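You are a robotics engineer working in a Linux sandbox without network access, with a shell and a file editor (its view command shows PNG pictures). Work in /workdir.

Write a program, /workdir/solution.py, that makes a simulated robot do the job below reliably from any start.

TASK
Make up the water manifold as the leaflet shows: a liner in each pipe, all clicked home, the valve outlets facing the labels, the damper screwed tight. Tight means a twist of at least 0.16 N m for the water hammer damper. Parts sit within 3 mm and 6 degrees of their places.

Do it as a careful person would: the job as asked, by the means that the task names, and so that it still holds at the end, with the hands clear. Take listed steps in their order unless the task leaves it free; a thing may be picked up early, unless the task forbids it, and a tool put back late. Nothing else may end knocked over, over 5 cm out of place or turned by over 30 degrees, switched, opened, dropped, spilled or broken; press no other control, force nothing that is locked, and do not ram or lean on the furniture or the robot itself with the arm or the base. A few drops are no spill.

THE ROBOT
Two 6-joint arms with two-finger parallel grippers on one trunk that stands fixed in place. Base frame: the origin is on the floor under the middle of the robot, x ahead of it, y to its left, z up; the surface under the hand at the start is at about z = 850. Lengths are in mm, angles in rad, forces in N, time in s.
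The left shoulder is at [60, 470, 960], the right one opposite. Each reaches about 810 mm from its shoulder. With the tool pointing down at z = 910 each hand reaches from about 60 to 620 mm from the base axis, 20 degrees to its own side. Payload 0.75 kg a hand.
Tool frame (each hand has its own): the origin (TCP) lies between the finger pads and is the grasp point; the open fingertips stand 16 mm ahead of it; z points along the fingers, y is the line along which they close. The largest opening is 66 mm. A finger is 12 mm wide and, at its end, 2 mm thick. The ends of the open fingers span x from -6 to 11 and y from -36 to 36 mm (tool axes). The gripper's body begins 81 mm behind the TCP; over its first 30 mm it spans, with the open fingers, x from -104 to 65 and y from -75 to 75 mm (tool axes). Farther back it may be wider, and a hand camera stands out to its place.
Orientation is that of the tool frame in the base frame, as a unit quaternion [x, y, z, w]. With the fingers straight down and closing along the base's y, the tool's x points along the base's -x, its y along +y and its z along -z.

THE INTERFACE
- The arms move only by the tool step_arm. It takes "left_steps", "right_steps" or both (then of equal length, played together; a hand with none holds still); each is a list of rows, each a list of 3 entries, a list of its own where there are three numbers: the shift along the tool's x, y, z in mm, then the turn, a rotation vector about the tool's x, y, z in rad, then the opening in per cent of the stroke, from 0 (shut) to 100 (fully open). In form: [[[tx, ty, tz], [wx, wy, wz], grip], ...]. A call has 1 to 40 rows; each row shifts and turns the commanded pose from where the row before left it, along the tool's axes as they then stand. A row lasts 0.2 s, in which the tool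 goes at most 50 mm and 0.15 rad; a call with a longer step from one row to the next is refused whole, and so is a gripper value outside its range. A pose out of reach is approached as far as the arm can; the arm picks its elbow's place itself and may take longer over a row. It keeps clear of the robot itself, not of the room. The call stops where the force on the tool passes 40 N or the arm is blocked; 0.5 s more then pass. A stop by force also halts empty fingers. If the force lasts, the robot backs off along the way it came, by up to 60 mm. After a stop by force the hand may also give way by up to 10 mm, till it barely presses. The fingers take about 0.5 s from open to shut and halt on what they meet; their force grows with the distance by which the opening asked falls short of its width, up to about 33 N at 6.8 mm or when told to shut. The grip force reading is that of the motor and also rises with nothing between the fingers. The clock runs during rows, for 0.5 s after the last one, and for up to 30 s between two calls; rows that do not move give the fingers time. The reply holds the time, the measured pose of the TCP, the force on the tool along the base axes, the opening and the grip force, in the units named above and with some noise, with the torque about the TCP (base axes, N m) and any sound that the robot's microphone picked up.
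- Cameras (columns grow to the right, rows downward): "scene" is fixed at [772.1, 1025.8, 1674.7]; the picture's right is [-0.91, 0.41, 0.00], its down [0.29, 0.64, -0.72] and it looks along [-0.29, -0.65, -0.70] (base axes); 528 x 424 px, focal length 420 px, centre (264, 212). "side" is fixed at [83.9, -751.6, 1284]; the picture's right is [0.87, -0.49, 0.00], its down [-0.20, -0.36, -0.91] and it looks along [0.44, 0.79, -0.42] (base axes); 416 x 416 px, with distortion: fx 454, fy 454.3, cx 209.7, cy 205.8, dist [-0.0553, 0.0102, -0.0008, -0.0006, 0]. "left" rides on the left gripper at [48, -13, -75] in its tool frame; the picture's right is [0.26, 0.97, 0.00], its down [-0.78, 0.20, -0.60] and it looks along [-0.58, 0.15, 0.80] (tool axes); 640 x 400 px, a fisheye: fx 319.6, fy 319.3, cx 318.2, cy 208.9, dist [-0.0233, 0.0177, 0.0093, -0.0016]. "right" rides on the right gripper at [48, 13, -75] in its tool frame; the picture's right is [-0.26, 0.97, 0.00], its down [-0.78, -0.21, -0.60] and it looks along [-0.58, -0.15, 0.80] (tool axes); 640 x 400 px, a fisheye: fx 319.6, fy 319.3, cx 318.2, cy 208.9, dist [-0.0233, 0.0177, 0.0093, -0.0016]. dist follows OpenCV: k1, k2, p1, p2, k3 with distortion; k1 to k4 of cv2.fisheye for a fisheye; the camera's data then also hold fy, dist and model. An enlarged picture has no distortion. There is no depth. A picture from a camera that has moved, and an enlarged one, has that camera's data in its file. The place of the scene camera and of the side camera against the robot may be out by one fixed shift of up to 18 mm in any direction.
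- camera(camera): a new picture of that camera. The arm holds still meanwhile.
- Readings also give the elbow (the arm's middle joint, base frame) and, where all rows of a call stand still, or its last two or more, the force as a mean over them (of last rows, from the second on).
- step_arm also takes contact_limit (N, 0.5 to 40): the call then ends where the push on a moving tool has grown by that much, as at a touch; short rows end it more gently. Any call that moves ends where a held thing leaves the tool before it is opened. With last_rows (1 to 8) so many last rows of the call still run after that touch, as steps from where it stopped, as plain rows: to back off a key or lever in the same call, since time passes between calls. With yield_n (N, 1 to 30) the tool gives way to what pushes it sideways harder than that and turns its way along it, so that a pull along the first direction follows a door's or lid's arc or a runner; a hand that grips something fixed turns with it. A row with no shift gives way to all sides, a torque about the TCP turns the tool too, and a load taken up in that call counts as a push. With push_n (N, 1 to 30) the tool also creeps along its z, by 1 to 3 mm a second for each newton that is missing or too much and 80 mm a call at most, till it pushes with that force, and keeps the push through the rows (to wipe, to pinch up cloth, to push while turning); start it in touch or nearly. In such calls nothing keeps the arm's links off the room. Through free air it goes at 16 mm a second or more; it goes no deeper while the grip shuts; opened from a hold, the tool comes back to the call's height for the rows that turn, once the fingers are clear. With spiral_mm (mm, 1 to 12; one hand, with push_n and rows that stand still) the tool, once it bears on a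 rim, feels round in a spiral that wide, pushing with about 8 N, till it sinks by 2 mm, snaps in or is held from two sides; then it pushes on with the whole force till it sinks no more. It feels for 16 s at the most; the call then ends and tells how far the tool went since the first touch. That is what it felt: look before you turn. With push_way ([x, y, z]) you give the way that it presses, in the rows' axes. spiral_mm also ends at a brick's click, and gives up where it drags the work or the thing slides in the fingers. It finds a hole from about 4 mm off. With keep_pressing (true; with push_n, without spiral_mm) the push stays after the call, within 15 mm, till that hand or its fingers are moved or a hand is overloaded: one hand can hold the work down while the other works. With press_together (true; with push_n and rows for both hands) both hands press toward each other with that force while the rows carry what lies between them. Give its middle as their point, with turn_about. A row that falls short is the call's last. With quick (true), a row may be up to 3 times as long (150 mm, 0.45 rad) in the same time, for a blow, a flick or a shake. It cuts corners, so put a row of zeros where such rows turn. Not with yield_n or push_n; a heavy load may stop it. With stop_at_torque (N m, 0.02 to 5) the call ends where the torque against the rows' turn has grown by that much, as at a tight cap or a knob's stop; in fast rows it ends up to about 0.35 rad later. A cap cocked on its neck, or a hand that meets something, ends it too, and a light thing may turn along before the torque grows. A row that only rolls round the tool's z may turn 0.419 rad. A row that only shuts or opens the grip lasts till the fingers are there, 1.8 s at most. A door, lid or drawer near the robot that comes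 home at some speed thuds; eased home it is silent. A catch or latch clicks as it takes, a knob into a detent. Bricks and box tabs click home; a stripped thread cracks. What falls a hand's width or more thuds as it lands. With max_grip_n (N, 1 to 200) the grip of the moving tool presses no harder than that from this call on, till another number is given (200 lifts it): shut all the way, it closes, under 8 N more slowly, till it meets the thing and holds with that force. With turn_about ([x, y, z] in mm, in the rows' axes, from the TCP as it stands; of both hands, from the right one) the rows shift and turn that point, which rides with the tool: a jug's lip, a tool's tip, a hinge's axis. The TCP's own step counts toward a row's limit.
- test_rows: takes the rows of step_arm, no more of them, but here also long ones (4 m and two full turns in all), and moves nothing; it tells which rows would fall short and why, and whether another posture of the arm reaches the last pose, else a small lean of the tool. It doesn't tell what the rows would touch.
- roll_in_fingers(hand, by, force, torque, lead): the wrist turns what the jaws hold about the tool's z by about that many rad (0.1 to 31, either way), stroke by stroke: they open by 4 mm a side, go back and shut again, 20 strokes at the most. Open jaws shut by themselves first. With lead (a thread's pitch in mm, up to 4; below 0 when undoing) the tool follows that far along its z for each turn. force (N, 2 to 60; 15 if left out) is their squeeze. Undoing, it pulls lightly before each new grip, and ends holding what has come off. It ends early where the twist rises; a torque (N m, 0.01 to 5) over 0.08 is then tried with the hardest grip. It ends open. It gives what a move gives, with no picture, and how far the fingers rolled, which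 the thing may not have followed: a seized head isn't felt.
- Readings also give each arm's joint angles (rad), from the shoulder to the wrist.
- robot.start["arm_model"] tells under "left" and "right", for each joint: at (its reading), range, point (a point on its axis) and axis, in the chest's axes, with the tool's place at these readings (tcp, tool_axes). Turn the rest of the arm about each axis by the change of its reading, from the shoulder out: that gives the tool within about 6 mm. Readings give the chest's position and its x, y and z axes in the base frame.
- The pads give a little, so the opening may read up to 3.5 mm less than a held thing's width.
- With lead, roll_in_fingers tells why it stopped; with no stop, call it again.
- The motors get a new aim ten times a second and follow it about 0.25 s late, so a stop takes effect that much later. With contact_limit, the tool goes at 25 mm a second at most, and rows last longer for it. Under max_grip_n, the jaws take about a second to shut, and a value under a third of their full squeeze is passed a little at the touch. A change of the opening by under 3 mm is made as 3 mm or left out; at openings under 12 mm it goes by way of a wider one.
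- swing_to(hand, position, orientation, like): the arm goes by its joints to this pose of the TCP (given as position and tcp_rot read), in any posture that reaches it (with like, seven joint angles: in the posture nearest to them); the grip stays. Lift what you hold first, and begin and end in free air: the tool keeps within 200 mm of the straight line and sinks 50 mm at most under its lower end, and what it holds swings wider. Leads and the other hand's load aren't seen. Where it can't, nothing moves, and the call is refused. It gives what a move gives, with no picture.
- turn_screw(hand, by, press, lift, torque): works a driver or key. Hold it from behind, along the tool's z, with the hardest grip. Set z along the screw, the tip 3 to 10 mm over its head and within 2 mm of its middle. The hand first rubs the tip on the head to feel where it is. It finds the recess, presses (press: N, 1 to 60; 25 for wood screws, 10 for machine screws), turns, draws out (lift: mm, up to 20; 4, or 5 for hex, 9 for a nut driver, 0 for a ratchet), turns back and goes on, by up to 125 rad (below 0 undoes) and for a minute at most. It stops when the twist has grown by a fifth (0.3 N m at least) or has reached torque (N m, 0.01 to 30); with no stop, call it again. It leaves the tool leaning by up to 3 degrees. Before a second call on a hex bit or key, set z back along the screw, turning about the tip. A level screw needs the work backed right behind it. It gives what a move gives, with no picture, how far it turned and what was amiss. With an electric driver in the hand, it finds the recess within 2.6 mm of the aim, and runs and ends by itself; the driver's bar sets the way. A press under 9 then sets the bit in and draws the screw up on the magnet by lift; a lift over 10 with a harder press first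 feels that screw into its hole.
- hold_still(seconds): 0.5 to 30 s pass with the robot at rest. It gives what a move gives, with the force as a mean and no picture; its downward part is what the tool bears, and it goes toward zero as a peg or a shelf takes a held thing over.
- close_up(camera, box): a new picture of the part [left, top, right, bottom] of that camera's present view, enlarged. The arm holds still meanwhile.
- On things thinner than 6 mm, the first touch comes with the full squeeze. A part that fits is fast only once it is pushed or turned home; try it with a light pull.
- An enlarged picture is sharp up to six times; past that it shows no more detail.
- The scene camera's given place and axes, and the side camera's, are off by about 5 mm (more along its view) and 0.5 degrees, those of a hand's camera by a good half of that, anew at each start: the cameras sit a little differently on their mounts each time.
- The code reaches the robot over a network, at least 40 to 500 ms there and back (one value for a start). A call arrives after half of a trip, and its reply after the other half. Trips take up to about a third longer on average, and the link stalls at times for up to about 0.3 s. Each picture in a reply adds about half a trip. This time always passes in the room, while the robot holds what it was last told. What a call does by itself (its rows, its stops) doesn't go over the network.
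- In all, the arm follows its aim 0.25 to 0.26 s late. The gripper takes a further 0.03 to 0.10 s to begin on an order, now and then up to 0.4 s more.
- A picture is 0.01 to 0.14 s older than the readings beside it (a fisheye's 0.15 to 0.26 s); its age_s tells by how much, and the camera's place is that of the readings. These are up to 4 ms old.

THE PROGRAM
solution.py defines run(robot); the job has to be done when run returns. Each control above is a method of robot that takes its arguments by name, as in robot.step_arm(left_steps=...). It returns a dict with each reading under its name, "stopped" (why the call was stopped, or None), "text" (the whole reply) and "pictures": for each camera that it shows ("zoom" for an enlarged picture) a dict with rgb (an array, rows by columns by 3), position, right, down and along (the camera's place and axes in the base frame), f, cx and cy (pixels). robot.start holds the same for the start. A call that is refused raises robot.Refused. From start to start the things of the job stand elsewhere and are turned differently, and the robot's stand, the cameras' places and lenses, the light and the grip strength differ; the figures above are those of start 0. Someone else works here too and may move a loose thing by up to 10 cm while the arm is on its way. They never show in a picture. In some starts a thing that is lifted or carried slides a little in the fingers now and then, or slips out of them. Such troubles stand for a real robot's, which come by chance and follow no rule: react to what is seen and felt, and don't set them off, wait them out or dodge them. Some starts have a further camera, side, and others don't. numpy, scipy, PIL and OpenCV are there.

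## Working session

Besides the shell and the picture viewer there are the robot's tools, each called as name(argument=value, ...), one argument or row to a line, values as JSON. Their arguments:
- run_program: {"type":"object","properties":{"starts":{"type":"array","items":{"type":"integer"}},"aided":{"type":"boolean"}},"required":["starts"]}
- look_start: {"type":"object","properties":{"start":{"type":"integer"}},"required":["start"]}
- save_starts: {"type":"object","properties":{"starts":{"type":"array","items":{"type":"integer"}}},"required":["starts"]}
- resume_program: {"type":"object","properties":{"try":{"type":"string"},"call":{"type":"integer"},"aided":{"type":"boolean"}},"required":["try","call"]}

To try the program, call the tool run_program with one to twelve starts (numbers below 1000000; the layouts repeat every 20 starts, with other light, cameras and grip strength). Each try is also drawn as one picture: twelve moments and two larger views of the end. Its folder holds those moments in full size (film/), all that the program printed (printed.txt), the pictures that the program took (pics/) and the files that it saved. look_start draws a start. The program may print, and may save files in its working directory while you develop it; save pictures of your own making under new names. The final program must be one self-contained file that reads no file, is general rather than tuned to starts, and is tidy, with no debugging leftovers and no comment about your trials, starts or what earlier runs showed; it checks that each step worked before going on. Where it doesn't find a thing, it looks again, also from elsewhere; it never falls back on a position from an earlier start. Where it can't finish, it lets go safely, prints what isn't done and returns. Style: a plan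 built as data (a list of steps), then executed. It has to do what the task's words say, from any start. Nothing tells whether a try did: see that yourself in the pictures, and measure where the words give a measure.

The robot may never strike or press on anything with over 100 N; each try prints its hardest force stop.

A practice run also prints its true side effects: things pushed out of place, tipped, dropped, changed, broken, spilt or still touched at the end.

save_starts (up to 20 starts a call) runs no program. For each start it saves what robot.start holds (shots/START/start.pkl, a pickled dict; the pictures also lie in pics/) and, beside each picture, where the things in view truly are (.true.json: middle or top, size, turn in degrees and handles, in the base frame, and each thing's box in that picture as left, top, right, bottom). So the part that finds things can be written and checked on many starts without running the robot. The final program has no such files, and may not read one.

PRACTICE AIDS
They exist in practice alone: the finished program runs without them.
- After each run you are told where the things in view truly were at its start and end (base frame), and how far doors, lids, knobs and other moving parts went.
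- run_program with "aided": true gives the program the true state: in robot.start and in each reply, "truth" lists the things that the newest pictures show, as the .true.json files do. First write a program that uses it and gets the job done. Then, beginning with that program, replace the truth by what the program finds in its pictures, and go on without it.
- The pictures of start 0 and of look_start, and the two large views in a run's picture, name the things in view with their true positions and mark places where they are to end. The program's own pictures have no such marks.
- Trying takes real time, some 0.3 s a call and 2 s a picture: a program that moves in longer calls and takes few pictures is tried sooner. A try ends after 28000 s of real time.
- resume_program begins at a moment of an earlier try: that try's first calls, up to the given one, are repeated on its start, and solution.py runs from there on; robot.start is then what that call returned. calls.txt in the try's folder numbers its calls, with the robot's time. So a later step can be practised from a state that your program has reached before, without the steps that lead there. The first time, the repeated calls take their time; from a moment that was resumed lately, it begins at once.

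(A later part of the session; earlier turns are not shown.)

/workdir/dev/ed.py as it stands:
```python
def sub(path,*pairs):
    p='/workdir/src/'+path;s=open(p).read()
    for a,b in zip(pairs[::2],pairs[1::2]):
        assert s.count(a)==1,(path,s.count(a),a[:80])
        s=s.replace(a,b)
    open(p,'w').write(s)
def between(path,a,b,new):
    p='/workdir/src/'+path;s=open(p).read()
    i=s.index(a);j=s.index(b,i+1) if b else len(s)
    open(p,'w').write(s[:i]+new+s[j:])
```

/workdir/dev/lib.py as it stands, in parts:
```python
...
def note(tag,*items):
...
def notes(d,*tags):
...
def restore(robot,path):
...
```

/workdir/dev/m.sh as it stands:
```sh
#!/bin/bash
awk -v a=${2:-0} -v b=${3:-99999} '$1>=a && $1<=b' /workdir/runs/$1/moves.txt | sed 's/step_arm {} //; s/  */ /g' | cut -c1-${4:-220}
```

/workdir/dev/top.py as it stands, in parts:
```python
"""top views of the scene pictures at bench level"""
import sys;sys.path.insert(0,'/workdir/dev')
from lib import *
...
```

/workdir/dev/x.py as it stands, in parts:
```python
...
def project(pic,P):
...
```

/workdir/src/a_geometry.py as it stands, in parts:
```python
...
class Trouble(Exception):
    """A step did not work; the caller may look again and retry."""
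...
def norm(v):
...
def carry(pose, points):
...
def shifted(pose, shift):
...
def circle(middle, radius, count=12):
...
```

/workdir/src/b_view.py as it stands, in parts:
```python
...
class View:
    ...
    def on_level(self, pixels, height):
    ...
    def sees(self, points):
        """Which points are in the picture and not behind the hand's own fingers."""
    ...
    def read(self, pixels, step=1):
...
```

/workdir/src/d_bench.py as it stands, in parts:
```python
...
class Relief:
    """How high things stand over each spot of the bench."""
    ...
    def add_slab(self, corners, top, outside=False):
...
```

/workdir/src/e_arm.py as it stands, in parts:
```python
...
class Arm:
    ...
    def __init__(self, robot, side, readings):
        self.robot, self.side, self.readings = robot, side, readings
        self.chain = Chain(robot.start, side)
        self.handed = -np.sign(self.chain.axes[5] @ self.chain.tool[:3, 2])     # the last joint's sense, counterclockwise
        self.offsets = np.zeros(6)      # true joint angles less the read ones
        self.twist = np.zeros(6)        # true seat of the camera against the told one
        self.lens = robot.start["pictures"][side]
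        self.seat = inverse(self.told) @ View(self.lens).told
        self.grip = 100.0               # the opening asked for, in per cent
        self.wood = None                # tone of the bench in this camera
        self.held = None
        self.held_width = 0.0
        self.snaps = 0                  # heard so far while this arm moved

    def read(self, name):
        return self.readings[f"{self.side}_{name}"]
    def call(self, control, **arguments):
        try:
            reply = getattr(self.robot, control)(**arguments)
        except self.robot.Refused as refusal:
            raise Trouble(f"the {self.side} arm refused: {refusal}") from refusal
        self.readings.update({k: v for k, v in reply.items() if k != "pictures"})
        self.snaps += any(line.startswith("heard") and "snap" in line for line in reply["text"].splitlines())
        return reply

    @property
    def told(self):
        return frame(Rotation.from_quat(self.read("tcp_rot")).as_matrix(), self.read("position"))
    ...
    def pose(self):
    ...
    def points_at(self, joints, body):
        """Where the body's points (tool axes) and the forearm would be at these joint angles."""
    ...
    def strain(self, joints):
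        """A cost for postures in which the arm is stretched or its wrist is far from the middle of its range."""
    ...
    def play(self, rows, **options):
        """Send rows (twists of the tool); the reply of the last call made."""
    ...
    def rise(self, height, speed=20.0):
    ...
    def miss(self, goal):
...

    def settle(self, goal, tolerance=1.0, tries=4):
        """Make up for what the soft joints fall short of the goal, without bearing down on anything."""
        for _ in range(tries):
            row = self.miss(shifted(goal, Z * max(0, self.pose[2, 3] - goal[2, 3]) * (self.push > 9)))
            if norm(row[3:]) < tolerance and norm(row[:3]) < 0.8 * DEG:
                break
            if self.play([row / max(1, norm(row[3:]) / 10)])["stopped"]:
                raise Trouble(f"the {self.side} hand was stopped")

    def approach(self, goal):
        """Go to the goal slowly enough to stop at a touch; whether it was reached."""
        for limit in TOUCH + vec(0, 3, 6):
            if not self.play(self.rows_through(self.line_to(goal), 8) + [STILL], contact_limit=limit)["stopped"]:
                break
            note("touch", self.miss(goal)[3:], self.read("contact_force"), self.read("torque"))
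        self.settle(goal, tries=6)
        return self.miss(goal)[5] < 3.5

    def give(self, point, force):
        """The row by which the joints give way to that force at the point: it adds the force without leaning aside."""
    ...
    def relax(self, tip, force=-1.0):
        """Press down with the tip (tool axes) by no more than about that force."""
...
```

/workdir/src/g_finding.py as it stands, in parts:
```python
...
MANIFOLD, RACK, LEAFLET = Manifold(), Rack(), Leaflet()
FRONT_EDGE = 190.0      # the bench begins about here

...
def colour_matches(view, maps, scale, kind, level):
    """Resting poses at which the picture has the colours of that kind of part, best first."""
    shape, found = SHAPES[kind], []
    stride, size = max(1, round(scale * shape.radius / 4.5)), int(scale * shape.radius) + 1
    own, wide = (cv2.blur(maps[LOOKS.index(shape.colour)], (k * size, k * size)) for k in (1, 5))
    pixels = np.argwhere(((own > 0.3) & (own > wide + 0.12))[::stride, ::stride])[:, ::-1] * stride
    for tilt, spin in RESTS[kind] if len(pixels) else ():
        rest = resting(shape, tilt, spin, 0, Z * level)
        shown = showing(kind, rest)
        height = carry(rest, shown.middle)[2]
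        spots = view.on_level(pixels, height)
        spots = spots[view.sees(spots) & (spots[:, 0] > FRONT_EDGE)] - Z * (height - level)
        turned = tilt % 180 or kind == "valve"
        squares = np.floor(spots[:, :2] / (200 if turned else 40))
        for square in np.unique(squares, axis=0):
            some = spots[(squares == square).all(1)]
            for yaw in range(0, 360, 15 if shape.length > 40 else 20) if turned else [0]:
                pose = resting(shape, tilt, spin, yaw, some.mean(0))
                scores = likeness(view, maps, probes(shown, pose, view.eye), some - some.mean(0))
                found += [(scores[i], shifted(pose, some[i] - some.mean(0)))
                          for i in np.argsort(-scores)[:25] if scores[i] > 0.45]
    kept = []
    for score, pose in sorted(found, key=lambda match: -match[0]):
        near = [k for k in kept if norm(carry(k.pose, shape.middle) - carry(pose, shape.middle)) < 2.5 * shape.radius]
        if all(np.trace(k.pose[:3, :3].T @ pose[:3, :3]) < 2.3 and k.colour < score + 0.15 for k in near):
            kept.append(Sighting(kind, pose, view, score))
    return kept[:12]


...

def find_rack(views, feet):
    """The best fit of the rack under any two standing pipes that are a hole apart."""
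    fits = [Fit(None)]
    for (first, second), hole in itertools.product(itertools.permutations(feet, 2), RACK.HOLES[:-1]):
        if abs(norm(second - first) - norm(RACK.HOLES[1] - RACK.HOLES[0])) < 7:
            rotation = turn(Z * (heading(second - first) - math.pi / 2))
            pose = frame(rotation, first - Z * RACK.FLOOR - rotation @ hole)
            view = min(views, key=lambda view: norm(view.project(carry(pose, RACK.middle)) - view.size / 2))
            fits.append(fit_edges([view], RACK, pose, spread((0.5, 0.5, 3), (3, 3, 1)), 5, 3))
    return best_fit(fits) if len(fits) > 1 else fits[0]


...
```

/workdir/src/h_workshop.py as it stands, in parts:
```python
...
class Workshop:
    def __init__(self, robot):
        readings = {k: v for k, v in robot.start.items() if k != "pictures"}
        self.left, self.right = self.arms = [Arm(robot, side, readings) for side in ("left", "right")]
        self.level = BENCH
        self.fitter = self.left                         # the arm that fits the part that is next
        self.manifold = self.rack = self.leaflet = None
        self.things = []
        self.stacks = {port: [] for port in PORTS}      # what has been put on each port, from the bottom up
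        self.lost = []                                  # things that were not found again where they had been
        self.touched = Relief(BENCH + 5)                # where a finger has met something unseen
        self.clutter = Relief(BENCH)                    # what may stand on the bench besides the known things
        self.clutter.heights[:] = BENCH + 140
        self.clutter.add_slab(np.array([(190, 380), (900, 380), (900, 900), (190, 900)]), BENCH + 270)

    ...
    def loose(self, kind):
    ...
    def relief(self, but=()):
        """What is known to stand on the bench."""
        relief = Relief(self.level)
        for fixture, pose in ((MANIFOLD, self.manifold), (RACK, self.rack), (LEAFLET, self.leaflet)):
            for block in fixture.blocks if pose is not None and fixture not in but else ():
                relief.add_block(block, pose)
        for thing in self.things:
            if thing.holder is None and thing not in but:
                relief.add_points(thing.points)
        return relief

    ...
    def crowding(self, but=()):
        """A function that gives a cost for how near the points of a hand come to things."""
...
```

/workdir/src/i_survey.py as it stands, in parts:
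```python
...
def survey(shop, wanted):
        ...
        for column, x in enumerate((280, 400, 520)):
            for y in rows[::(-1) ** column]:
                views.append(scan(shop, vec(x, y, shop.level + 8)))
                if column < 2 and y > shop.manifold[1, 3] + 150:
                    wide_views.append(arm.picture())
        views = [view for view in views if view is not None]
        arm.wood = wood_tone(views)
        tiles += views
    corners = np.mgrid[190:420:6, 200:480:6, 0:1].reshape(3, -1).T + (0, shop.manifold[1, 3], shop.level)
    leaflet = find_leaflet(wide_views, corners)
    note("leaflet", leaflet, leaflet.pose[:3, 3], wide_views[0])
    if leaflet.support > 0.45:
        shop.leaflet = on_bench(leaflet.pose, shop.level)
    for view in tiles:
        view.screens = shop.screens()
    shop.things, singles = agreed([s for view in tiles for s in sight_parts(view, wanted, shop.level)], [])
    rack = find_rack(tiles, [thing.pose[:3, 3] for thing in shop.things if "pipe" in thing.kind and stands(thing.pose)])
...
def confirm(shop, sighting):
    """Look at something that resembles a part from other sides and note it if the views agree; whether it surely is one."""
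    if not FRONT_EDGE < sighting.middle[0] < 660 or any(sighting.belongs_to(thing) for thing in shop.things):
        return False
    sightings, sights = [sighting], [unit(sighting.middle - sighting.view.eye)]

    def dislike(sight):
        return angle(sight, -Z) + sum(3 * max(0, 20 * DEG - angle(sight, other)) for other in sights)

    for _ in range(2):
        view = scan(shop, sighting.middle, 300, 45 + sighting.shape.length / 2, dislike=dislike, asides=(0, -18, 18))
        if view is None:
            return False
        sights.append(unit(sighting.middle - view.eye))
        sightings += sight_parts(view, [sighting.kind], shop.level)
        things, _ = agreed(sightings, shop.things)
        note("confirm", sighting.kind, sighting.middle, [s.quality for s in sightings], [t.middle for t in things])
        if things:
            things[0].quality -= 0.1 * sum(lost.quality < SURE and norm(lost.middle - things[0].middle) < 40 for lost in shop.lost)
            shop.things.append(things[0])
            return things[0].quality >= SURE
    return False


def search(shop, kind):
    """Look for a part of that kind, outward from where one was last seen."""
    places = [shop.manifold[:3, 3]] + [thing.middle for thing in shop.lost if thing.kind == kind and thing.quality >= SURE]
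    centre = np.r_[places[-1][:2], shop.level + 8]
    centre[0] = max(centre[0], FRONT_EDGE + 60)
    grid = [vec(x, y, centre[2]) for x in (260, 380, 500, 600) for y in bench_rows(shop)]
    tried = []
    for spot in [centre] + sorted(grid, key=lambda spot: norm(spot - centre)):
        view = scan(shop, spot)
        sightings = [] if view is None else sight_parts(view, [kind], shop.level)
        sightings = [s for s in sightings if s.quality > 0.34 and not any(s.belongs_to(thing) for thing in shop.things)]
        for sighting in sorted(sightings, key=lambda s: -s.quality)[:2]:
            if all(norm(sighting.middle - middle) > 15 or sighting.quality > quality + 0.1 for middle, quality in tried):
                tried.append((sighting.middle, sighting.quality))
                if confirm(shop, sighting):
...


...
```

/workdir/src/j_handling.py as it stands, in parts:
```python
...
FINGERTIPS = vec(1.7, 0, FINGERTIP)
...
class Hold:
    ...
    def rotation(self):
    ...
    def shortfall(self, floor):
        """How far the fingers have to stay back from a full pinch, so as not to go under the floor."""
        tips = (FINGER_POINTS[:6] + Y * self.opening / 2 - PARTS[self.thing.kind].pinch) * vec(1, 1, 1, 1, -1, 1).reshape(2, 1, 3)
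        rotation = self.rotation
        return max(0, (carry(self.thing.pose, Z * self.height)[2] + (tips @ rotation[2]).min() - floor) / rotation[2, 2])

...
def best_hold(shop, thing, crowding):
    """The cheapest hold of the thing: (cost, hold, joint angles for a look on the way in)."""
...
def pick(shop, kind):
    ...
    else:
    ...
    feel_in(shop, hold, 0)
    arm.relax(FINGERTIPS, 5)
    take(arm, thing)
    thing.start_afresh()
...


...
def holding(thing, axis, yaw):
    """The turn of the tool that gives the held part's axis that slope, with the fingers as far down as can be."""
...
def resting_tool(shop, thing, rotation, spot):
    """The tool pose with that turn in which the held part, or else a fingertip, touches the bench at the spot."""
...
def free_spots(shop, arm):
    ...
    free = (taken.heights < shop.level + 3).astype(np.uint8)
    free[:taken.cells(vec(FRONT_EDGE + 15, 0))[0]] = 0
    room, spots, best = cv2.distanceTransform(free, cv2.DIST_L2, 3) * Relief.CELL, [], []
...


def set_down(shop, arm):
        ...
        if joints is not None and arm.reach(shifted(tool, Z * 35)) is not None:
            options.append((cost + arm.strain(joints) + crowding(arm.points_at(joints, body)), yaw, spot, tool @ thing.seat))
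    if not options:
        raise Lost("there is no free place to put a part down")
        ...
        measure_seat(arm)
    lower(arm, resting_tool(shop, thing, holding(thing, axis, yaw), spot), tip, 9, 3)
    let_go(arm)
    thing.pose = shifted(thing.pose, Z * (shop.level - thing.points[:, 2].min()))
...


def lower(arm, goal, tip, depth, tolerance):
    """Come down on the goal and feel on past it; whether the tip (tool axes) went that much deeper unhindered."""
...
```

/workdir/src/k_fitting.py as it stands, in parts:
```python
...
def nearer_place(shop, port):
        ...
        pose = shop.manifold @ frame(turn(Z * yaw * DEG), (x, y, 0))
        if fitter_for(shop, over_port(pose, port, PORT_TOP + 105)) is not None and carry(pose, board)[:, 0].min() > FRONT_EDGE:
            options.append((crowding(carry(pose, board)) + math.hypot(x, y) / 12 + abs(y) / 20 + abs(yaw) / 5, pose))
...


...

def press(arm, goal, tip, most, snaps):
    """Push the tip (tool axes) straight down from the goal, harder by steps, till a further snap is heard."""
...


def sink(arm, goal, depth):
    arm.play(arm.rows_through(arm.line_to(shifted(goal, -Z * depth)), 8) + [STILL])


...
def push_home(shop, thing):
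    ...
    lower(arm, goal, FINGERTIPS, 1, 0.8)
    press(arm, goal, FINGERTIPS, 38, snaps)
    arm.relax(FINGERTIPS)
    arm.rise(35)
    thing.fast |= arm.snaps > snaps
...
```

```bash
cd /workdir && cat > /tmp/e.py <<'EOF'
import sys;sys.path.insert(0,'/workdir/dev')
from ed import *
sub('g_finding.py','FRONT_EDGE = 190.0      # the bench begins about here','NEAREST = 190.0     # nothing stands nearer to the robot than this',
 '(spots[:, 0] > FRONT_EDGE)','(spots[:, 0] > NEAREST)',
 'def find_rack(views, feet):','''def find_front(views, level):
    """How far ahead the bench begins: the farthest line across the pictures at which they all become lighter."""
    ahead, steps = np.arange(NEAREST - 20, NEAREST + 200, 2), []
    for view in views:
        across = view.on_level(view.size / 2, level)[1] + np.arange(-100, 101, 10)
        points = np.stack(np.meshgrid(ahead, across, level, indexing="ij"), -1)[:, :, 0]
        before, after = (view.read(view.project(points + X * side), 2)[..., 0] for side in (-5, 5))
        seen = view.sees(points.reshape(-1, 3)).reshape(after.shape)
        steps.append(np.where(seen, np.minimum(after - before, 0.3), np.nan))
    steps = np.nanmedian(np.hstack(steps + [np.zeros((len(ahead), 20))]), axis=1)
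    note("front", ahead[steps > 0.04], steps[steps > 0.04])
    return float(ahead[steps >= 0.5 * steps.max()].max()) if steps.max() > 0.06 else None


def find_rack(views, feet):''')
EOF
python3 /tmp/e.py; cat > dev/t_front.py <<'EOF'
import sys;sys.path.insert(0,'/workdir/dev')
from lib import *
import lib
def nt(*a): print('   ',*a[1:])
for d in sys.argv[1:]:
    T=[]
    try:
        for n,tag,it in notes(d):
            if tag=='leaflet': break
            if tag=='tile' and it[1][0]<300: T.append(it[0])
    except Exception as e: print(d,e);continue
    lib.note=nt
    print(d,len(T),find_front(T,850.))
EOF
cd /tmp && python3 /workdir/dev/t_front.py /workdir/runs/02[57]_start*
```

```text
    [182. 184. 186. 192. 194. 196. 198. 200. 202.] [0.3  0.3  0.13 0.15 0.3  0.3  0.3  0.3  0.15]
/workdir/runs/025_start0 9 202.0
    [184. 186. 192. 194. 196. 198. 200. 202.] [0.3  0.07 0.07 0.3  0.3  0.3  0.3  0.3 ]
/workdir/runs/025_start1 9 202.0
    [180. 182. 184. 242. 244. 246. 248. 250. 252. 340.] [0.11 0.3  0.07 0.3  0.3  0.3  0.3  0.3  0.13 0.04]
/workdir/runs/025_start12 8 250.0
    [178. 180. 182. 184. 284. 286. 288. 290. 292. 294. 296. 298. 300. 302. 304.] [0.3  0.3  0.3  0.15 0.22 0.3  0.3  0.3  0.3  0.3  0.3  0.3  0.3  0.18 0.06]
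/workdir/runs/025_start3 9 302.0
    [200. 202. 204. 206. 208. 210.] [0.3 0.3 0.3 0.3 0.3 0.3]
/workdir/runs/025_start8 8 210.0
    [182. 184. 194. 196. 198. 200. 202. 204. 292.] [0.16 0.3  0.17 0.3  0.3  0.3  0.3  0.29 0.04]
/workdir/runs/025_start9 9 204.0
    [180. 182. 184. 240. 242. 244. 246. 248. 250. 252.] [0.05 0.3  0.17 0.04 0.3  0.3  0.3  0.3  0.3  0.07]
/workdir/runs/027_start12 8 250.0
    [184. 186. 188. 190. 192. 194. 242. 244. 246. 248. 250. 252. 254.] [0.3  0.27 0.3  0.23 0.07 0.05 0.05 0.28 0.3  0.3  0.3  0.3  0.25]
/workdir/runs/027_start2 9 254.0
    [178. 180. 182. 184. 186. 282. 284. 286. 288. 290. 292. 294. 296. 298. 300. 302. 304.] [0.3  0.27 0.3  0.16 0.04 0.08 0.18 0.3  0.3  0.3  0.3  0.3  0.3  0.3  0.3  0.3  0.05]
/workdir/runs/027_start3 9 302.0
    [180. 190. 192. 194. 196. 198. 200.] [0.24 0.3  0.3  0.3  0.3  0.3  0.3 ]
/workdir/runs/027_start5 9 200.0
    [188. 190. 200. 202. 204. 206. 208. 210.] [0.06 0.11 0.3  0.3  0.3  0.3  0.3  0.3 ]
/workdir/runs/027_start8 8 210.0
    [182. 184. 186. 188. 194. 196. 198. 200. 202. 204. 292.] [0.07 0.3  0.3  0.12 0.15 0.3  0.3  0.3  0.3  0.3  0.04]
/workdir/runs/027_start9 8 204.0
```

```bash
cd /workdir && cat > /tmp/e.py <<'EOF'
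import sys;sys.path.insert(0,'/workdir/dev')
from ed import *
sub('g_finding.py','''    note("front", ahead[steps > 0.04], steps[steps > 0.04])\n''','')
sub('h_workshop.py','''        self.level = BENCH
''','''        self.level, self.front = BENCH, NEAREST         # the bench's height and where it begins
''')
sub('i_survey.py','''    corners = np.mgrid[190:420:6''','''    shop.front = find_front(tiles, shop.level) or shop.manifold[0, 3] + MANIFOLD.board.low[0]
    note("front", shop.front)
    corners = np.mgrid[190:420:6''',
'if not FRONT_EDGE < sighting','if not shop.front < sighting',
'max(centre[0], FRONT_EDGE + 60)','max(centre[0], shop.front + 60)',
'for x in (260, 380, 500, 600) for y','for x in np.arange(shop.front + 60, 640, 115) for y')
sub('j_handling.py','vec(FRONT_EDGE + 15, 0)','vec(shop.front + 15, 0)',
'''            options.append((cost + arm.strain(joints) + crowding(arm.points_at(joints, body)), yaw, spot, tool @ thing.seat))
''','''            cost += 40 * abs((tool @ thing.seat)[1, 2]) / (spot[0] - shop.front)      # it could roll toward the edge
            options.append((cost + arm.strain(joints) + crowding(arm.points_at(joints, body)), yaw, spot, tool @ thing.seat))
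''',
'''    lower(arm, resting_tool(shop, thing, holding(thing, axis, yaw), spot), tip, 9, 3)
''','''    if lower(arm, resting_tool(shop, thing, holding(thing, axis, yaw), spot), tip, 9, 3):
        shop.clutter.add_slab(circle(np.r_[spot, 0], 30), shop.level + 4)
        arm.rise(45)
        raise Trouble(f"nothing was felt under the {thing.kind}")
''')
sub('k_fitting.py','.min() > FRONT_EDGE:','.min() > shop.front:')
between('k_fitting.py','def press(arm','def sink(','''def centring(arm, goal, tip):
    """The row that takes the tip (tool axes) back toward the upright line through its goal, and how far off it is."""
    off = carry(arm.pose, tip) - carry(goal, tip)
    return 0.7 * arm.miss(shifted(goal, Z * off[2])), norm(off[:2])


def press(arm, goal, tip, most, snaps):
    """Push the tip (tool axes) straight down, harder by steps, till a further snap is heard; then ease off."""
    waits = 0
    for _ in range(26):
        if arm.snaps > snaps or arm.push > most - 2:
            break
        row, aside = centring(arm, goal, tip)
        waits = (waits + 1) * (aside > 1.2 and waits < 2)
        reply = arm.play([row + arm.give(carry(arm.pose, tip), -Z * min(5, most - arm.push) * (not waits))])
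        note("press", carry(arm.pose, tip) - carry(goal, tip), arm.read("contact_force"), arm.snaps - snaps, arm.miss(goal)[:3] / DEG)
        if reply["stopped"]:
            break
    for _ in range(8):
        row, aside = centring(arm, goal, tip)
        if arm.push < 4 and aside < 0.8:
            break
        arm.play([row + arm.give(carry(arm.pose, tip), Z * min(arm.push, 10) * (arm.push >= 4))])
        note("ease", carry(arm.pose, tip) - carry(goal, tip), arm.read("contact_force"), arm.snaps - snaps, arm.miss(goal)[:3] / DEG)


''')
sub('k_fitting.py','''    press(arm, goal, FINGERTIPS, 38, snaps)
    arm.relax(FINGERTIPS)
''','''    press(arm, goal, FINGERTIPS, 38, snaps)
''')
EOF
python3 /tmp/e.py; grep -n FRONT_EDGE src/*; sed -i 's/| press \\|/| press \\| ease \\|/' dev/n.sh; cat dev/n.sh; for s in 2 5 9 12 8; do echo == $s; grep " things " runs/027_start$s/notes.txt | sed 's/  */ /g' | cut -c1-900; grep -c " tile " runs/027_start$s/notes.txt;  done
```

```text
#!/bin/bash
# n.sh RUN from to : notes without the bulk
awk -v a=${2:-0} -v b=${3:-99999} '$1>=a && $1<=b' /workdir/runs/$1/notes.txt | grep -v " tile \| sight \| lower \| roll \| press \| ease \| tighten " | sed 's/np.float64//g; s/  */ /g' | cut -c1-${4:-190}
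== 2
47 things liner 0.92 [466. 210. 864.] 0; liner 0.91 [462. 262. 864.] 0; liner 0.90 [276. 152. 864.] 0; liner 0.89 [316. 529. 864.] 1; pipe stub 0.85 [343. 394. 858.] 90; valve 0.83 [405. -81. 863.] 90; yellow wheel 0.81 [ 319. -318. 862.] 1; short pipe 0.80 [391. 477. 898.] 1; valve 0.79 [336. -19. 863.] 90; blue wheel 0.78 [ 338. -133. 862.] 1; valve 0.78 [ 400. -156. 863.] 90; short pipe 0.76 [435. 469. 898.] 1; green wheel 0.74 [ 423. -234. 862.] 1; damper 0.73 [ 484. -123. 866.] 90; stop end 0.72 [455. 21. 863.] 88; long pipe 0.66 [479. 464. 920.] 1;
27
== 5
49 things liner 0.90 [437. 357. 865.] 1; liner 0.89 [258. 160. 865.] 1; stop end 0.89 [ 274. -391. 864.] 89; liner 0.89 [433. 265. 865.] 0; liner 0.89 [423. 200. 865.] 0; valve 0.86 [247. 95. 864.] 90; valve 0.85 [ 266. -156. 864.] 90; short pipe 0.83 [304. 400. 900.] 0; yellow wheel 0.80 [431. 12. 863.] 0; valve 0.79 [ 386. -357. 864.] 91; damper 0.78 [282. -74. 868.] 90; blue wheel 0.76 [ 382. -123. 863.] 1; pipe stub 0.76 [254. 436. 859.] 91; short pipe 0.72 [348. 400. 900.] 0; green wheel 0.71 [ 397. -196. 863.] 0; long pipe 0.72 [392. 401. 922.] 0;
28
== 9
54 things stop end 0.92 [ 418. -195. 862.] 89; valve 0.82 [ 315. -394. 862.] 90; liner 0.82 [439. 189. 863.] 1; liner 0.81 [432. 63. 863.] 0; valve 0.81 [403. -93. 862.] 90; green wheel 0.81 [ 260. -201. 861.] 0; blue wheel 0.79 [ 323. -104. 861.] 1; pipe stub 0.77 [439. 348. 857.] 90; liner 0.74 [258. 188. 863.] 0; valve 0.71 [245. 51. 862.] 90; damper 0.71 [ 399. -331. 865.] 90; long pipe 0.71 [397. 404. 919.] 1; short pipe 0.66 [309. 404. 897.] 1; short pipe 0.65 [354. 404. 897.] 0; liner 0.38 [640. 423. 855.] 86; yellow wheel 0.73 [253. -82. 861.] 1;
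46
== 12
44 things liner 0.89 [280. 407. 864.] 2; liner 0.89 [290. 15. 864.] 1; liner 0.85 [308. 214. 864.] 0; pipe stub 0.84 [304. 294. 858.] 90; short pipe 0.83 [416. 406. 899.] 0; short pipe 0.82 [372. 406. 899.] 0; liner 0.80 [373. 350. 864.] 1; long pipe 0.79 [461. 404. 921.] 0; green wheel 0.79 [304. -77. 862.] 1; valve 0.78 [470. 61. 864.] 90; stop end 0.75 [ 464. -144. 864.] 89; blue wheel 0.73 [474. 124. 862.] 1; valve 0.72 [459. -19. 864.] 90; yellow wheel 0.70 [479. 222. 862.] 0; valve 0.62 [ 407. -384. 864.] 90; damper 0.44 [ 328. -221. 867.] 90;
61
== 8
44 things liner 0.86 [424. 238. 865.] 0; liner 0.86 [445. 362. 865.] 1; liner 0.82 [330. 284. 865.] 0; valve 0.82 [ 392. -170. 865.] 90; stop end 0.81 [ 426. -303. 865.] 89; valve 0.80 [ 367. -264. 865.] 90; yellow wheel 0.77 [431. -9. 863.] 1; damper 0.76 [ 386. -377. 868.] 90; blue wheel 0.73 [430. -79. 863.] 0; green wheel 0.72 [ 274. -252. 863.] 1; short pipe 0.71 [350. 362. 900.] 0; pipe stub 0.71 [440. 153. 860.] 90; short pipe 0.70 [306. 367. 900.] 0; valve 0.68 [ 317. -162. 883.] 0; long pipe 0.68 [393. 357. 922.] 0; liner 0.67 [232. 217. 865.] 0;
24
```

```bash
cd /workdir && dev/n.sh 027_start2 0 9999 150 | awk '/STEP stop end/{f=1} /STEP valve/{f=0} f' | head -32; dev/n.sh 027_start5 0 9999 150 | awk '/STEP pipe stub/{f=1} /STEP liner/{f=0} f' | head -40
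```

```text
339 STEP stop end on the spare port 786.30 cp 9 call 596
340 hold stop end [454.94 20.52 863.29] right side 180 0 -24 6 41.00 4.83
341 inspect view fit 0.86/96 stop end [-0.09 -0.13 -0. 1.64 1.32 0.08] [0.86, 0.62]
342 inspect view fit 0.83/96 stop end [ 0.36 0.12 -0.02 0.63 -0.42 -0.94] [0.83, 0.49]
343 touch [-2.23 3.19 12.48] [4.3, 3.9, 0.5] [-0.01, 0.03, -0.01]
344 take stop end 23.00 32.80 [-0.4, 1.1, 1.6]
345 seat view fit 0.33/89 stop end [114.94 26.26 110.08 3.53 15.77 13.27] [ 2.34 -13.29 4.51] [ 1. 0.03 -0. ]
346 TROUBLE stop end on the spare port the stop end does not sit as expected in the fingers
347 meeting top 6 775 [[ -0.44 0.75 -0.48] [ 321.81 -87.89 1017.09]]
348 seat view fit 0.34/88 stop end [114.94 26.26 110.08 3.53 15.77 13.27] [ 2.83 -14.22 2.91] [1. 0.01 0.02]
349 TROUBLE stop end on the spare port the stop end does not sit as expected in the fingers
350 set down stop end right 0 [260 -80] 90.00 2.08
365 hold stop end [259.94 -79.25 863.25] right side 180 0 0 6 41.00 3.05
366 inspect view fit 0.94/94 stop end [ 6.95 2.67 0.04 -6.05 17.72 3.77] [0.94, 0.58]
367 hold stop end [276.52 -82.58 861.07] right side 180 0 0 6 41.00 5.05
368 inspect view fit 0.93/95 stop end [ 0.06 -0.02 -0. 0.77 -0.07 -0.49] [0.93, 0.58]
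369 inspect view fit 0.94/95 stop end [ 0.21 -0.46 -0.01 2.55 0.08 1.63] [0.94, 0.51]
370 take stop end 22.30 33.00 [-2.3, -5.6, 4.0]
371 seat view fit 0.97/69 stop end [113.42 26.03 112.4 -5.91 2.39 8.11] [-0.72 -2.16 -2.28] [ 1. 0.01 -0.01]
372 meeting top 3 388 [[ -0.5 0.7 -0.51] [ 330.52 -71.69 1018.66]]
373 seat view fit 0.81/69 stop end [113.52 26.59 112.69 -6.63 0.23 5.83] [-0.63 0.3 0.54] [ 1. 0. -0.01]
374 taker view fit 0.74/119 stop end [-0.72 1.63 -0.01 -0.82 1.26 3.01]
375 taker view fit 0.82/118 stop end [ 0.02 -0.1 -0. 0.64 0.24 -0.27]
376 take stop end 23.80 32.90 [-2.1, 2.6, -0.3]
377 seat view fit 0.86/98 stop end [152.76 -94.54 -0.22 1.68 0.43 30.36] [-0.73 0.23 0.47] [-0. 0. -1.]
378 yaw 300.00 0.85 0.68 [-12.02 12.02 -24.98]
379 seat view fit 0.87/99 stop end [-153.06 94.73 0.09 0.95 0.66 30.83] [-1.51 -1.11 -0.7 ] [-0. 0.01 -1. ]
380 target view fit 0.93/110 [ 0.07 0.12 0. 0.55 -0.23 1.29]
404 base view fit 0.91/217 [ 0.05 0.2 0.27 -0.02 0.66 0.34]
405 fitted view fit 0.82/105 stop end [-0.53 -0.13 -0.01 0.85 0.07 0.55] [0.82, 0.83, 0.27, 0.41] True
646 STEP stop end on the spare port 1454.90 cp 20 call 1136
647 base view fit 0.93/167 [ 0.01 -0.11 0.14 -0.78 0.8 0.76]
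225 STEP pipe stub on the spare port 717.10 cp 4 call 401
226 hold pipe stub [253.54 436.5 859.06] left side 180 25 -12 8 20.00 14.97
227 inspect view fit 0.97/169 pipe stub [ 0.11 -1.61 0. 3.64 0.42 0.28] [0.97, 0.83]
228 blocked [-8.05 -5.21 61.55] [0.05, 0.06, 0.07] [-0.8, 0.2, 2.1] [-0.11 -0.98 -0.16]
229 TROUBLE pipe stub on the spare port a finger met something beside the pipe stub
230 hold pipe stub [253.82 436.82 856.23] left side 180 16 12 8 20.00 37.40
231 inspect view fit 0.91/169 pipe stub [ 1.11 3.29 0.01 -5.03 0.06 -1.11] [0.91, 0.77]
232 inspect view fit 0.91/159 pipe stub [-0.1 -0.69 0.02 0.78 -0.08 0.08] [0.91, 0.77]
233 blocked [ 1.2 0.35 22.89] [0.01, 0.06, -0.06] [2.4, 0.6, -1.1] [-0.18 -0.96 0.21]
234 TROUBLE pipe stub on the spare port a finger met something beside the pipe stub
235 hold pipe stub [252.6 436.49 859.15] left side 0 -25 0 8 31.00 37.20
236 inspect view fit 0.90/155 pipe stub [-0.97 -1.75 -0.02 2.31 0.12 0.84] [0.9, 0.73]
237 inspect view fit 0.91/147 pipe stub [-0.05 0.01 0. -0.88 -0.08 -0.81] [0.91, 0.73]
238 take pipe stub 13.30 32.80 [-0.8, -0.2, 4.6]
239 seat view fit 0.97/39 pipe stub [ 0.34 -64.59 -0.12 8.76 -0.18 7.28] [-0.21 -0.13 -0.08] [-0.92 0. 0.4 ]
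240 meeting foot 0 0
241 set down pipe stub left 0 [250 0] 300.00 1.49
242 seat view fit 0.95/40 pipe stub [ 0.12 -66.38 -0.27 8.55 -0.31 7.2 ] [-0. 1.22 0.33] [-0.91 -0. 0.41]
252 hold pipe stub [250.39 -1.67 859.46] right side 180 0 0 16 31.00 3.10
253 inspect view fit 0.90/182 pipe stub [-0.26 2.74 0.01 0.34 1.55 0.02] [0.9, 0.79]
254 inspect view fit 0.93/189 pipe stub [ 0.13 -1.41 0. 0.64 0.31 0.13] [0.93, 0.78]
255 take pipe stub 13.70 32.70 [3.1, 7.3, 2.9]
256 seat view fit 0.95/133 pipe stub [-126.74 -0.93 -127.68 -14.14 1.14 7.16] [ 0.06 -0.44 -0.04] [ 1. -0. 0.01]
257 meeting top 4 507 [[ -0.3 0.81 -0.5 ] [ 329.12 -69.48 1025.76]]
258 seat view fit 0.92/133 pipe stub [126.77 0.34 127.42 -14.08 0.7 7.12] [ 0.03 -0.85 -0.04] [ 1. -0. -0.02]
259 taker view fit 0.89/149 pipe stub [ 0. 0.26 0. -0.26 0.86 -0.97]
260 taker view fit 0.91/159 pipe stub [-0.09 0.02 0. -0.96 0.25 0.68]
261 take pipe stub 13.30 33.00 [0.8, -0.8, -0.7]
262 seat view fit 0.96/106 pipe stub [179.61 0.83 0.97 -1.37 1.34 50.66] [-0.27 -0.21 -0.82] [ 0.01 -0.01 -1. ]
263 yaw 285.00 0.88 0.68 [-11.73 11.82 -25.21]
264 seat view fit 0.96/105 pipe stub [179.59 0.83 0.97 -1.64 1.13 49.84] [ 0.59 0.12 -0.65] [ 0.01 -0.01 -1. ]
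265 target view fit 0.82/66 [-0.01 -0.02 0. 0.04 -0.34 -0.31]
291 base view fit 0.88/243 [ 0.22 0.35 0.06 -0.73 0.07 1.5 ]
292 fitted view fit 0.96/116 pipe stub [ 0.15 0.09 0. -0.42 0.16 -1.73] [0.96, 0.95, 0.59, 0.44] True
```

```bash
cd /workdir && dev/m.sh 027_start2 596 618 190 | sed 's/head pan.*\]//'; dev/m.sh 027_start5 401 440 330 | sed 's/head pan, tilt: [^]]*\]//'; python3 dev/show.py runs/027_start2 3 0.6 342 345 348
```

```text
597 left 8 t 789.5 [ 266.97 262.32 1150.78] F [-3.4, 2.2, -5.0] op 65.9 0.0 
598 right 25 t 795.3 [442.9 -18.83 940.36] F [-6.1, -4.8, 0.6] op 40.3 0.0 
600 right step_arm {'contact_limit': np.float64(13.0)} 9 t 799.4 [446.58 9.96 895.42] F [-1.3, -2.1, 2.2] op 40.3 0.1 
601 right 1 t 800.2 [443.59 7.21 885.39] F [7.8, 6.4, 1.0] op 40.3 0.0 
602 right 1 t 801.0 [441.82 8.32 885.08] F [11.9, 10.6, -1.7] op 40.3 0.1 
603 right 1 t 801.8 [442.51 7.7 891.12] F [5.4, 5.3, -3.5] op 40.3 0.2 
604 right 1 t 802.6 [442.79 8.66 895.15] F [12.0, 11.4, -1.0] op 40.3 0.0 
605 right 1 t 803.4 [443.32 8.04 895.48] F [4.3, 5.4, -2.2] op 40.3 0.0 
606 right 1 t 804.2 [443.31 8.06 895.68] F [5.6, 5.6, -1.8] op 40.3 0.0 
608 right step_arm {'contact_limit': np.float64(13.0)} 6 t 807.5 [444.99 14.79 883.67] F [4.3, 3.9, 0.5] op 40.3 0.0 STOP stopped in row 6 (right hand): the force on the tool changed by as m
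609 right step_arm {'contact_limit': np.float64(16.0)} 4 t 808.9 [444.1 14.93 876.4 ] F [-6.3, -6.4, 1.1] op 40.3 0.0 
610 right 1 t 809.7 [443.68 15.08 874.27] F [-10.3, -11.9, 4.0] op 40.7 1.3 
611 right 1 t 810.5 [444.51 17.31 874.39] F [-12.8, -14.9, 7.6] op 41.0 1.6 
612 right 1 t 811.2 [444.6 17.66 874.27] F [-12.9, -15.9, 11.0] op 41.0 2.1 
613 right 1 t 812.0 [444.86 17.72 874.27] F [2.5, -2.0, 14.0] op 41.0 2.2 
614 right 1 t 812.8 [444.65 17.6 874.17] F [3.3, -0.1, 14.6] op 40.7 0.7 
615 right 1 t 813.6 [444.6 17.21 874.29] F [7.2, 2.6, 12.2] op 40.3 0.2 
616 right 1 t 814.3 [434.98 28.7 879. ] F [-1.8, -1.4, 1.2] op 40.3 0.0 
617 right 1 t 815.3 [435.07 30.32 879.3 ] F [-0.4, 1.1, 1.6] op 23.0 32.8 
618 right 5 t 816.9 [433.02 27.01 894.9 ] F [0.4, 0.9, -5.0] op 22.7 33.4 
402 left 21 t 725.1 [193.72 424.13 946.53] F [1.5, -2.8, 2.5] op 20.0 0.1 left hand out of reach, approached as far as the arm can: row 20 (row 20: the arm would meet the robot's body; short by 7.0 mm and 0.052 rad)
404 left step_arm {'contact_limit': np.float64(13.0)} 11 t 728.3 [194.54 423.91 946. ] F [-1.4, -0.7, 4.1] op 20.0 0.2 left hand out of reach, approached as far as the arm can: row 2 (row 2: the arm would meet the robot's body; short by 7.0 mm and 0.017 rad)
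405 left 1 t 729.5 [194.52 424. 945.8 ] F [-2.1, -0.9, 3.4] op 20.0 0.0 left hand out of reach, approached as far as the arm can: row 1 (row 1: the arm would meet the robot's body; short by 10.0 mm and 0.017 rad)
406 left 1 t 730.7 [194.44 424.12 945.6 ] F [-1.8, 0.4, 2.8] op 20.0 0.0 left hand out of reach, approached as far as the arm can: row 1 (row 1: the arm would meet the robot's body; short by 10.0 mm and 0.017 rad)
407 left 1 t 731.9 [194.23 424.11 945.21] F [-2.1, 0.2, 1.6] op 20.0 0.1 left hand out of reach, approached as far as the arm can: row 1 (row 1: the arm would meet the robot's body; short by 10.0 mm and 0.017 rad)
408 left 1 t 733.0 [194.12 424.2 945.01] F [-1.9, 0.3, 1.8] op 20.0 0.0 left hand out of reach, approached as far as the arm can: row 1 (row 1: the arm would meet the robot's body; short by 10.0 mm and 0.017 rad)
409 left 1 t 734.2 [194.14 424.22 944.92] F [-1.8, -0.4, 2.8] op 20.0 0.1 left hand out of reach, approached as far as the arm can: row 1 (row 1: the arm would meet the robot's body; short by 10.0 mm and 0.017 rad)
410 left 1 t 735.3 [194.13 424.32 944.72] F [-0.8, 0.2, 2.1] op 20.0 0.2 left hand out of reach, approached as far as the arm can: row 1 (row 1: the arm would meet the robot's body; short by 10.0 mm and 0.017 rad)
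411 left 4 t 737.1 [176.9 422.78 970.32] F [1.7, -0.6, -4.2] op 20.0 0.0 
412 left 40 t 747.6 [189.28 446.08 954.69] F [-3.4, -1.0, -1.6] op 20.0 0.0 
413 left 9 t 750.4 [208.18 459.47 961.26] F [-3.3, -1.9, -2.6] op 20.0 0.0 
414 left 2 t 751.8 [212.41 462.98 945.93] F [-1.3, 0.9, 3.3] op 20.0 0.1 
416 left step_arm {'contact_limit': np.float64(13.0)} 10 t 757.2 [223.2 449.74 891.21] F [0.4, 0.8, 2.9] op 20.0 0.2 
417 left 1 t 758.4 [222.97 448.96 890.91] F [1.8, 1.2, 0.1] op 20.0 0.0 
419 left step_arm {'contact_limit': np.float64(13.0)} 5 t 761.3 [222.68 448.88 890.61] F [0.7, 1.4, 1.8] op 20.0 0.1 left hand out of reach, approached as far as the arm can: row 1 (row 1: the arm would meet the robot's body; short by 4.0 mm and 0.0 rad)
420 left 1 t 762.5 [222.58 448.88 890.51] F [1.0, 0.7, 0.9] op 20.0 0.0 left hand out of reach, approached as far as the arm can: row 1 (row 1: the arm would meet the robot's body; short by 10.0 mm and 0.0 rad)
421 left 1 t 763.7 [222.48 448.87 890.52] F [0.8, 1.3, 0.2] op 20.0 0.0 left hand out of reach, approached as far as the arm can: row 1 (row 1: the arm would meet the robot's body; short by 10.0 mm and 0.0 rad)
422 left 1 t 764.9 [222.36 448.77 890.41] F [0.8, 1.1, 1.2] op 20.0 0.1 left hand out of reach, approached as far as the arm can: row 1 (row 1: the arm would meet the robot's body; short by 10.0 mm and 0.0 rad)
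423 left 1 t 766.0 [222.27 448.71 890.3 ] F [1.8, 1.5, 0.8] op 20.0 0.1 left hand out of reach, approached as far as the arm can: row 1 (row 1: the arm would meet the robot's body; short by 9.0 mm and 0.0 rad)
424 left 1 t 767.3 [222.28 448.9 890.31] F [2.5, -0.4, -0.1] op 20.0 0.0 left hand out of reach, approached as far as the arm can: row 1 (row 1: the arm would meet the robot's body; short by 10.0 mm and 0.0 rad)
425 left 1 t 768.5 [222.18 449.08 890.21] F [2.4, 0.6, -1.1] op 20.0 0.0 left hand out of reach, approached as far as the arm can: row 1 (row 1: the arm would meet the robot's body; short by 10.0 mm and 0.0 rad)
426 left 4 t 770.2 [211.07 455.2 919.57] F [1.4, -0.3, -4.6] op 20.0 0.2 
427 left 27 t 778.2 [198.58 448.23 962.56] F [1.3, -0.3, 2.9] op 31.1 0.2 
428 left 2 t 779.6 [195.59 448.96 940.86] F [1.8, -0.2, 2.9] op 31.1 0.1 
430 left step_arm {'contact_limit': np.float64(13.0)} 10 t 785.0 [221.27 441.83 889.88] F [-1.2, 1.4, 4.0] op 31.1 0.1 
431 left 1 t 786.2 [218.81 442.75 888.59] F [3.5, 0.3, -0.1] op 31.1 0.0 
432 left 1 t 787.4 [219.21 442.64 889.35] F [3.1, -1.3, 2.9] op 31.1 0.1 
434 left step_arm {'contact_limit': np.float64(13.0)} 5 t 791.2 [228.82 440.6 869.17] F [-1.1, 0.0, 4.2] op 31.1 0.1 
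435 left 1 t 792.6 [228.83 441.16 868.96] F [-0.8, -0.2, 4.6] op 13.3 32.8 
436 left 5 t 794.6 [224.69 441.75 896.74] F [2.1, -0.3, -5.5] op 13.3 33.1 
438 left 21 t 802.4 [ 239.49 22.66 1081.47] F [-2.8, 7.6, -4.6] op 13.3 33.3 
439 left 8 t 805.0 [239.33 20.23 901.45] F [0.3, -1.1, 3.6] op 13.3 33.2 
```

View /workdir/v/m.png

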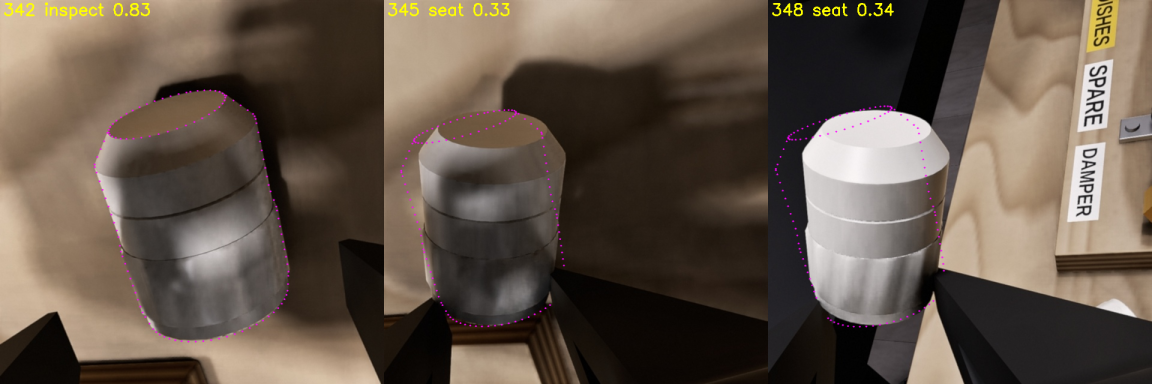

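```bash
cd /workdir && cat > /tmp/e.py <<'EOF'
import sys;sys.path.insert(0,'/workdir/dev')
from ed import *
between('e_arm.py','    def settle(self','    def approach(','''    def settle(self, goal, tolerance=1.0, tries=4):
        """Make up for what the soft joints fall short of the goal, without bearing down on anything."""
        for _ in range(tries):
            row = self.miss(goal)
            if self.push > 9:
                goal = shifted(goal, Z * max(0, self.pose[2, 3] + 0.5 - goal[2, 3]))
                row = np.r_[0, 0, 0, self.pose[2, :3] * (self.push - 4) / 2]
            elif norm(row[3:]) < tolerance and norm(row[:3]) < 0.8 * DEG:
                break
            if self.play([row / max(1, norm(row[3:]) / 10)])["stopped"]:
                raise Trouble(f"the {self.side} hand was stopped")

''')
sub('e_arm.py','''        self.snaps = 0                  # heard so far while this arm moved
''','''        self.snaps = 0                  # heard so far while this arm moved
        self.fell_short = False         # its last call asked for a pose out of reach
''','''        return reply

    @property
    def told(self):''','''        self.fell_short = "out of reach" in reply["text"]
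        return reply

    @property
    def told(self):''',
'''        self.settle(goal, tries=6)
        return self.miss(goal)[5] < 3.5
''','''        self.settle(goal, tries=7)
        if self.fell_short and norm(self.miss(goal)[3:]) > 3.5:
            raise Trouble(f"the {self.side} hand does not reach that far")
        return self.miss(goal)[5] < 3.5
''')
sub('j_handling.py','''    arm.relax(FINGERTIPS, 5)
''','',
'''        """How far the fingers have to stay back from a full pinch, so as not to go under the floor."""''','''        """How far the fingers have to stay back from a full pinch, so as to stay just off the floor."""''',
'.min() - floor) / rotation[2, 2])','.min() - floor - 1) / rotation[2, 2])')
sub('h_workshop.py','''        relief = Relief(self.level)
        for fixture''','''        relief = Relief(self.level)
        for shoulder in (arm.chain.points[1] for arm in self.arms):
            relief.add_slab(circle(shoulder, 45), shoulder[2] + 50)
        for fixture''','"""What is known to stand on the bench."""','"""What is known to stand on the bench, and the robot\'s own shoulders."""')
EOF
python3 /tmp/e.py; grep -n "relax" src/*.py; python3 - <<'EOF'
import sys;sys.path.insert(0,'/workdir/dev')
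from lib import *
s=restore(None,'/workdir/runs/027_start5/cp_4.pkl')
print(s.left.chain.points[:2],s.right.chain.points[:2])
s.touched=Relief(855)
t=s.loose('pipe stub')[0];s.fitter=s.left
c,h,a=best_hold(s,t,s.crowding([t]));print(c,h.yaw,h.lean,h.tilt,h.height,h.opening)
EOF
```

```text
src/e_arm.py:232:    def relax(self, tip, force=-1.0):
src/k_fitting.py:171:    arm.relax(thing.seat[:3, 3])
src/k_fitting.py:308:        arm.relax(np.zeros(3))
[[ 59.99 469.89 911.9 ]
 [ 59.99 469.89 960.  ]] [[  59.81 -470.11  912.  ]
 [  59.81 -470.11  960.  ]]
15.839968732634242 0 -25 0 8 20.0
```

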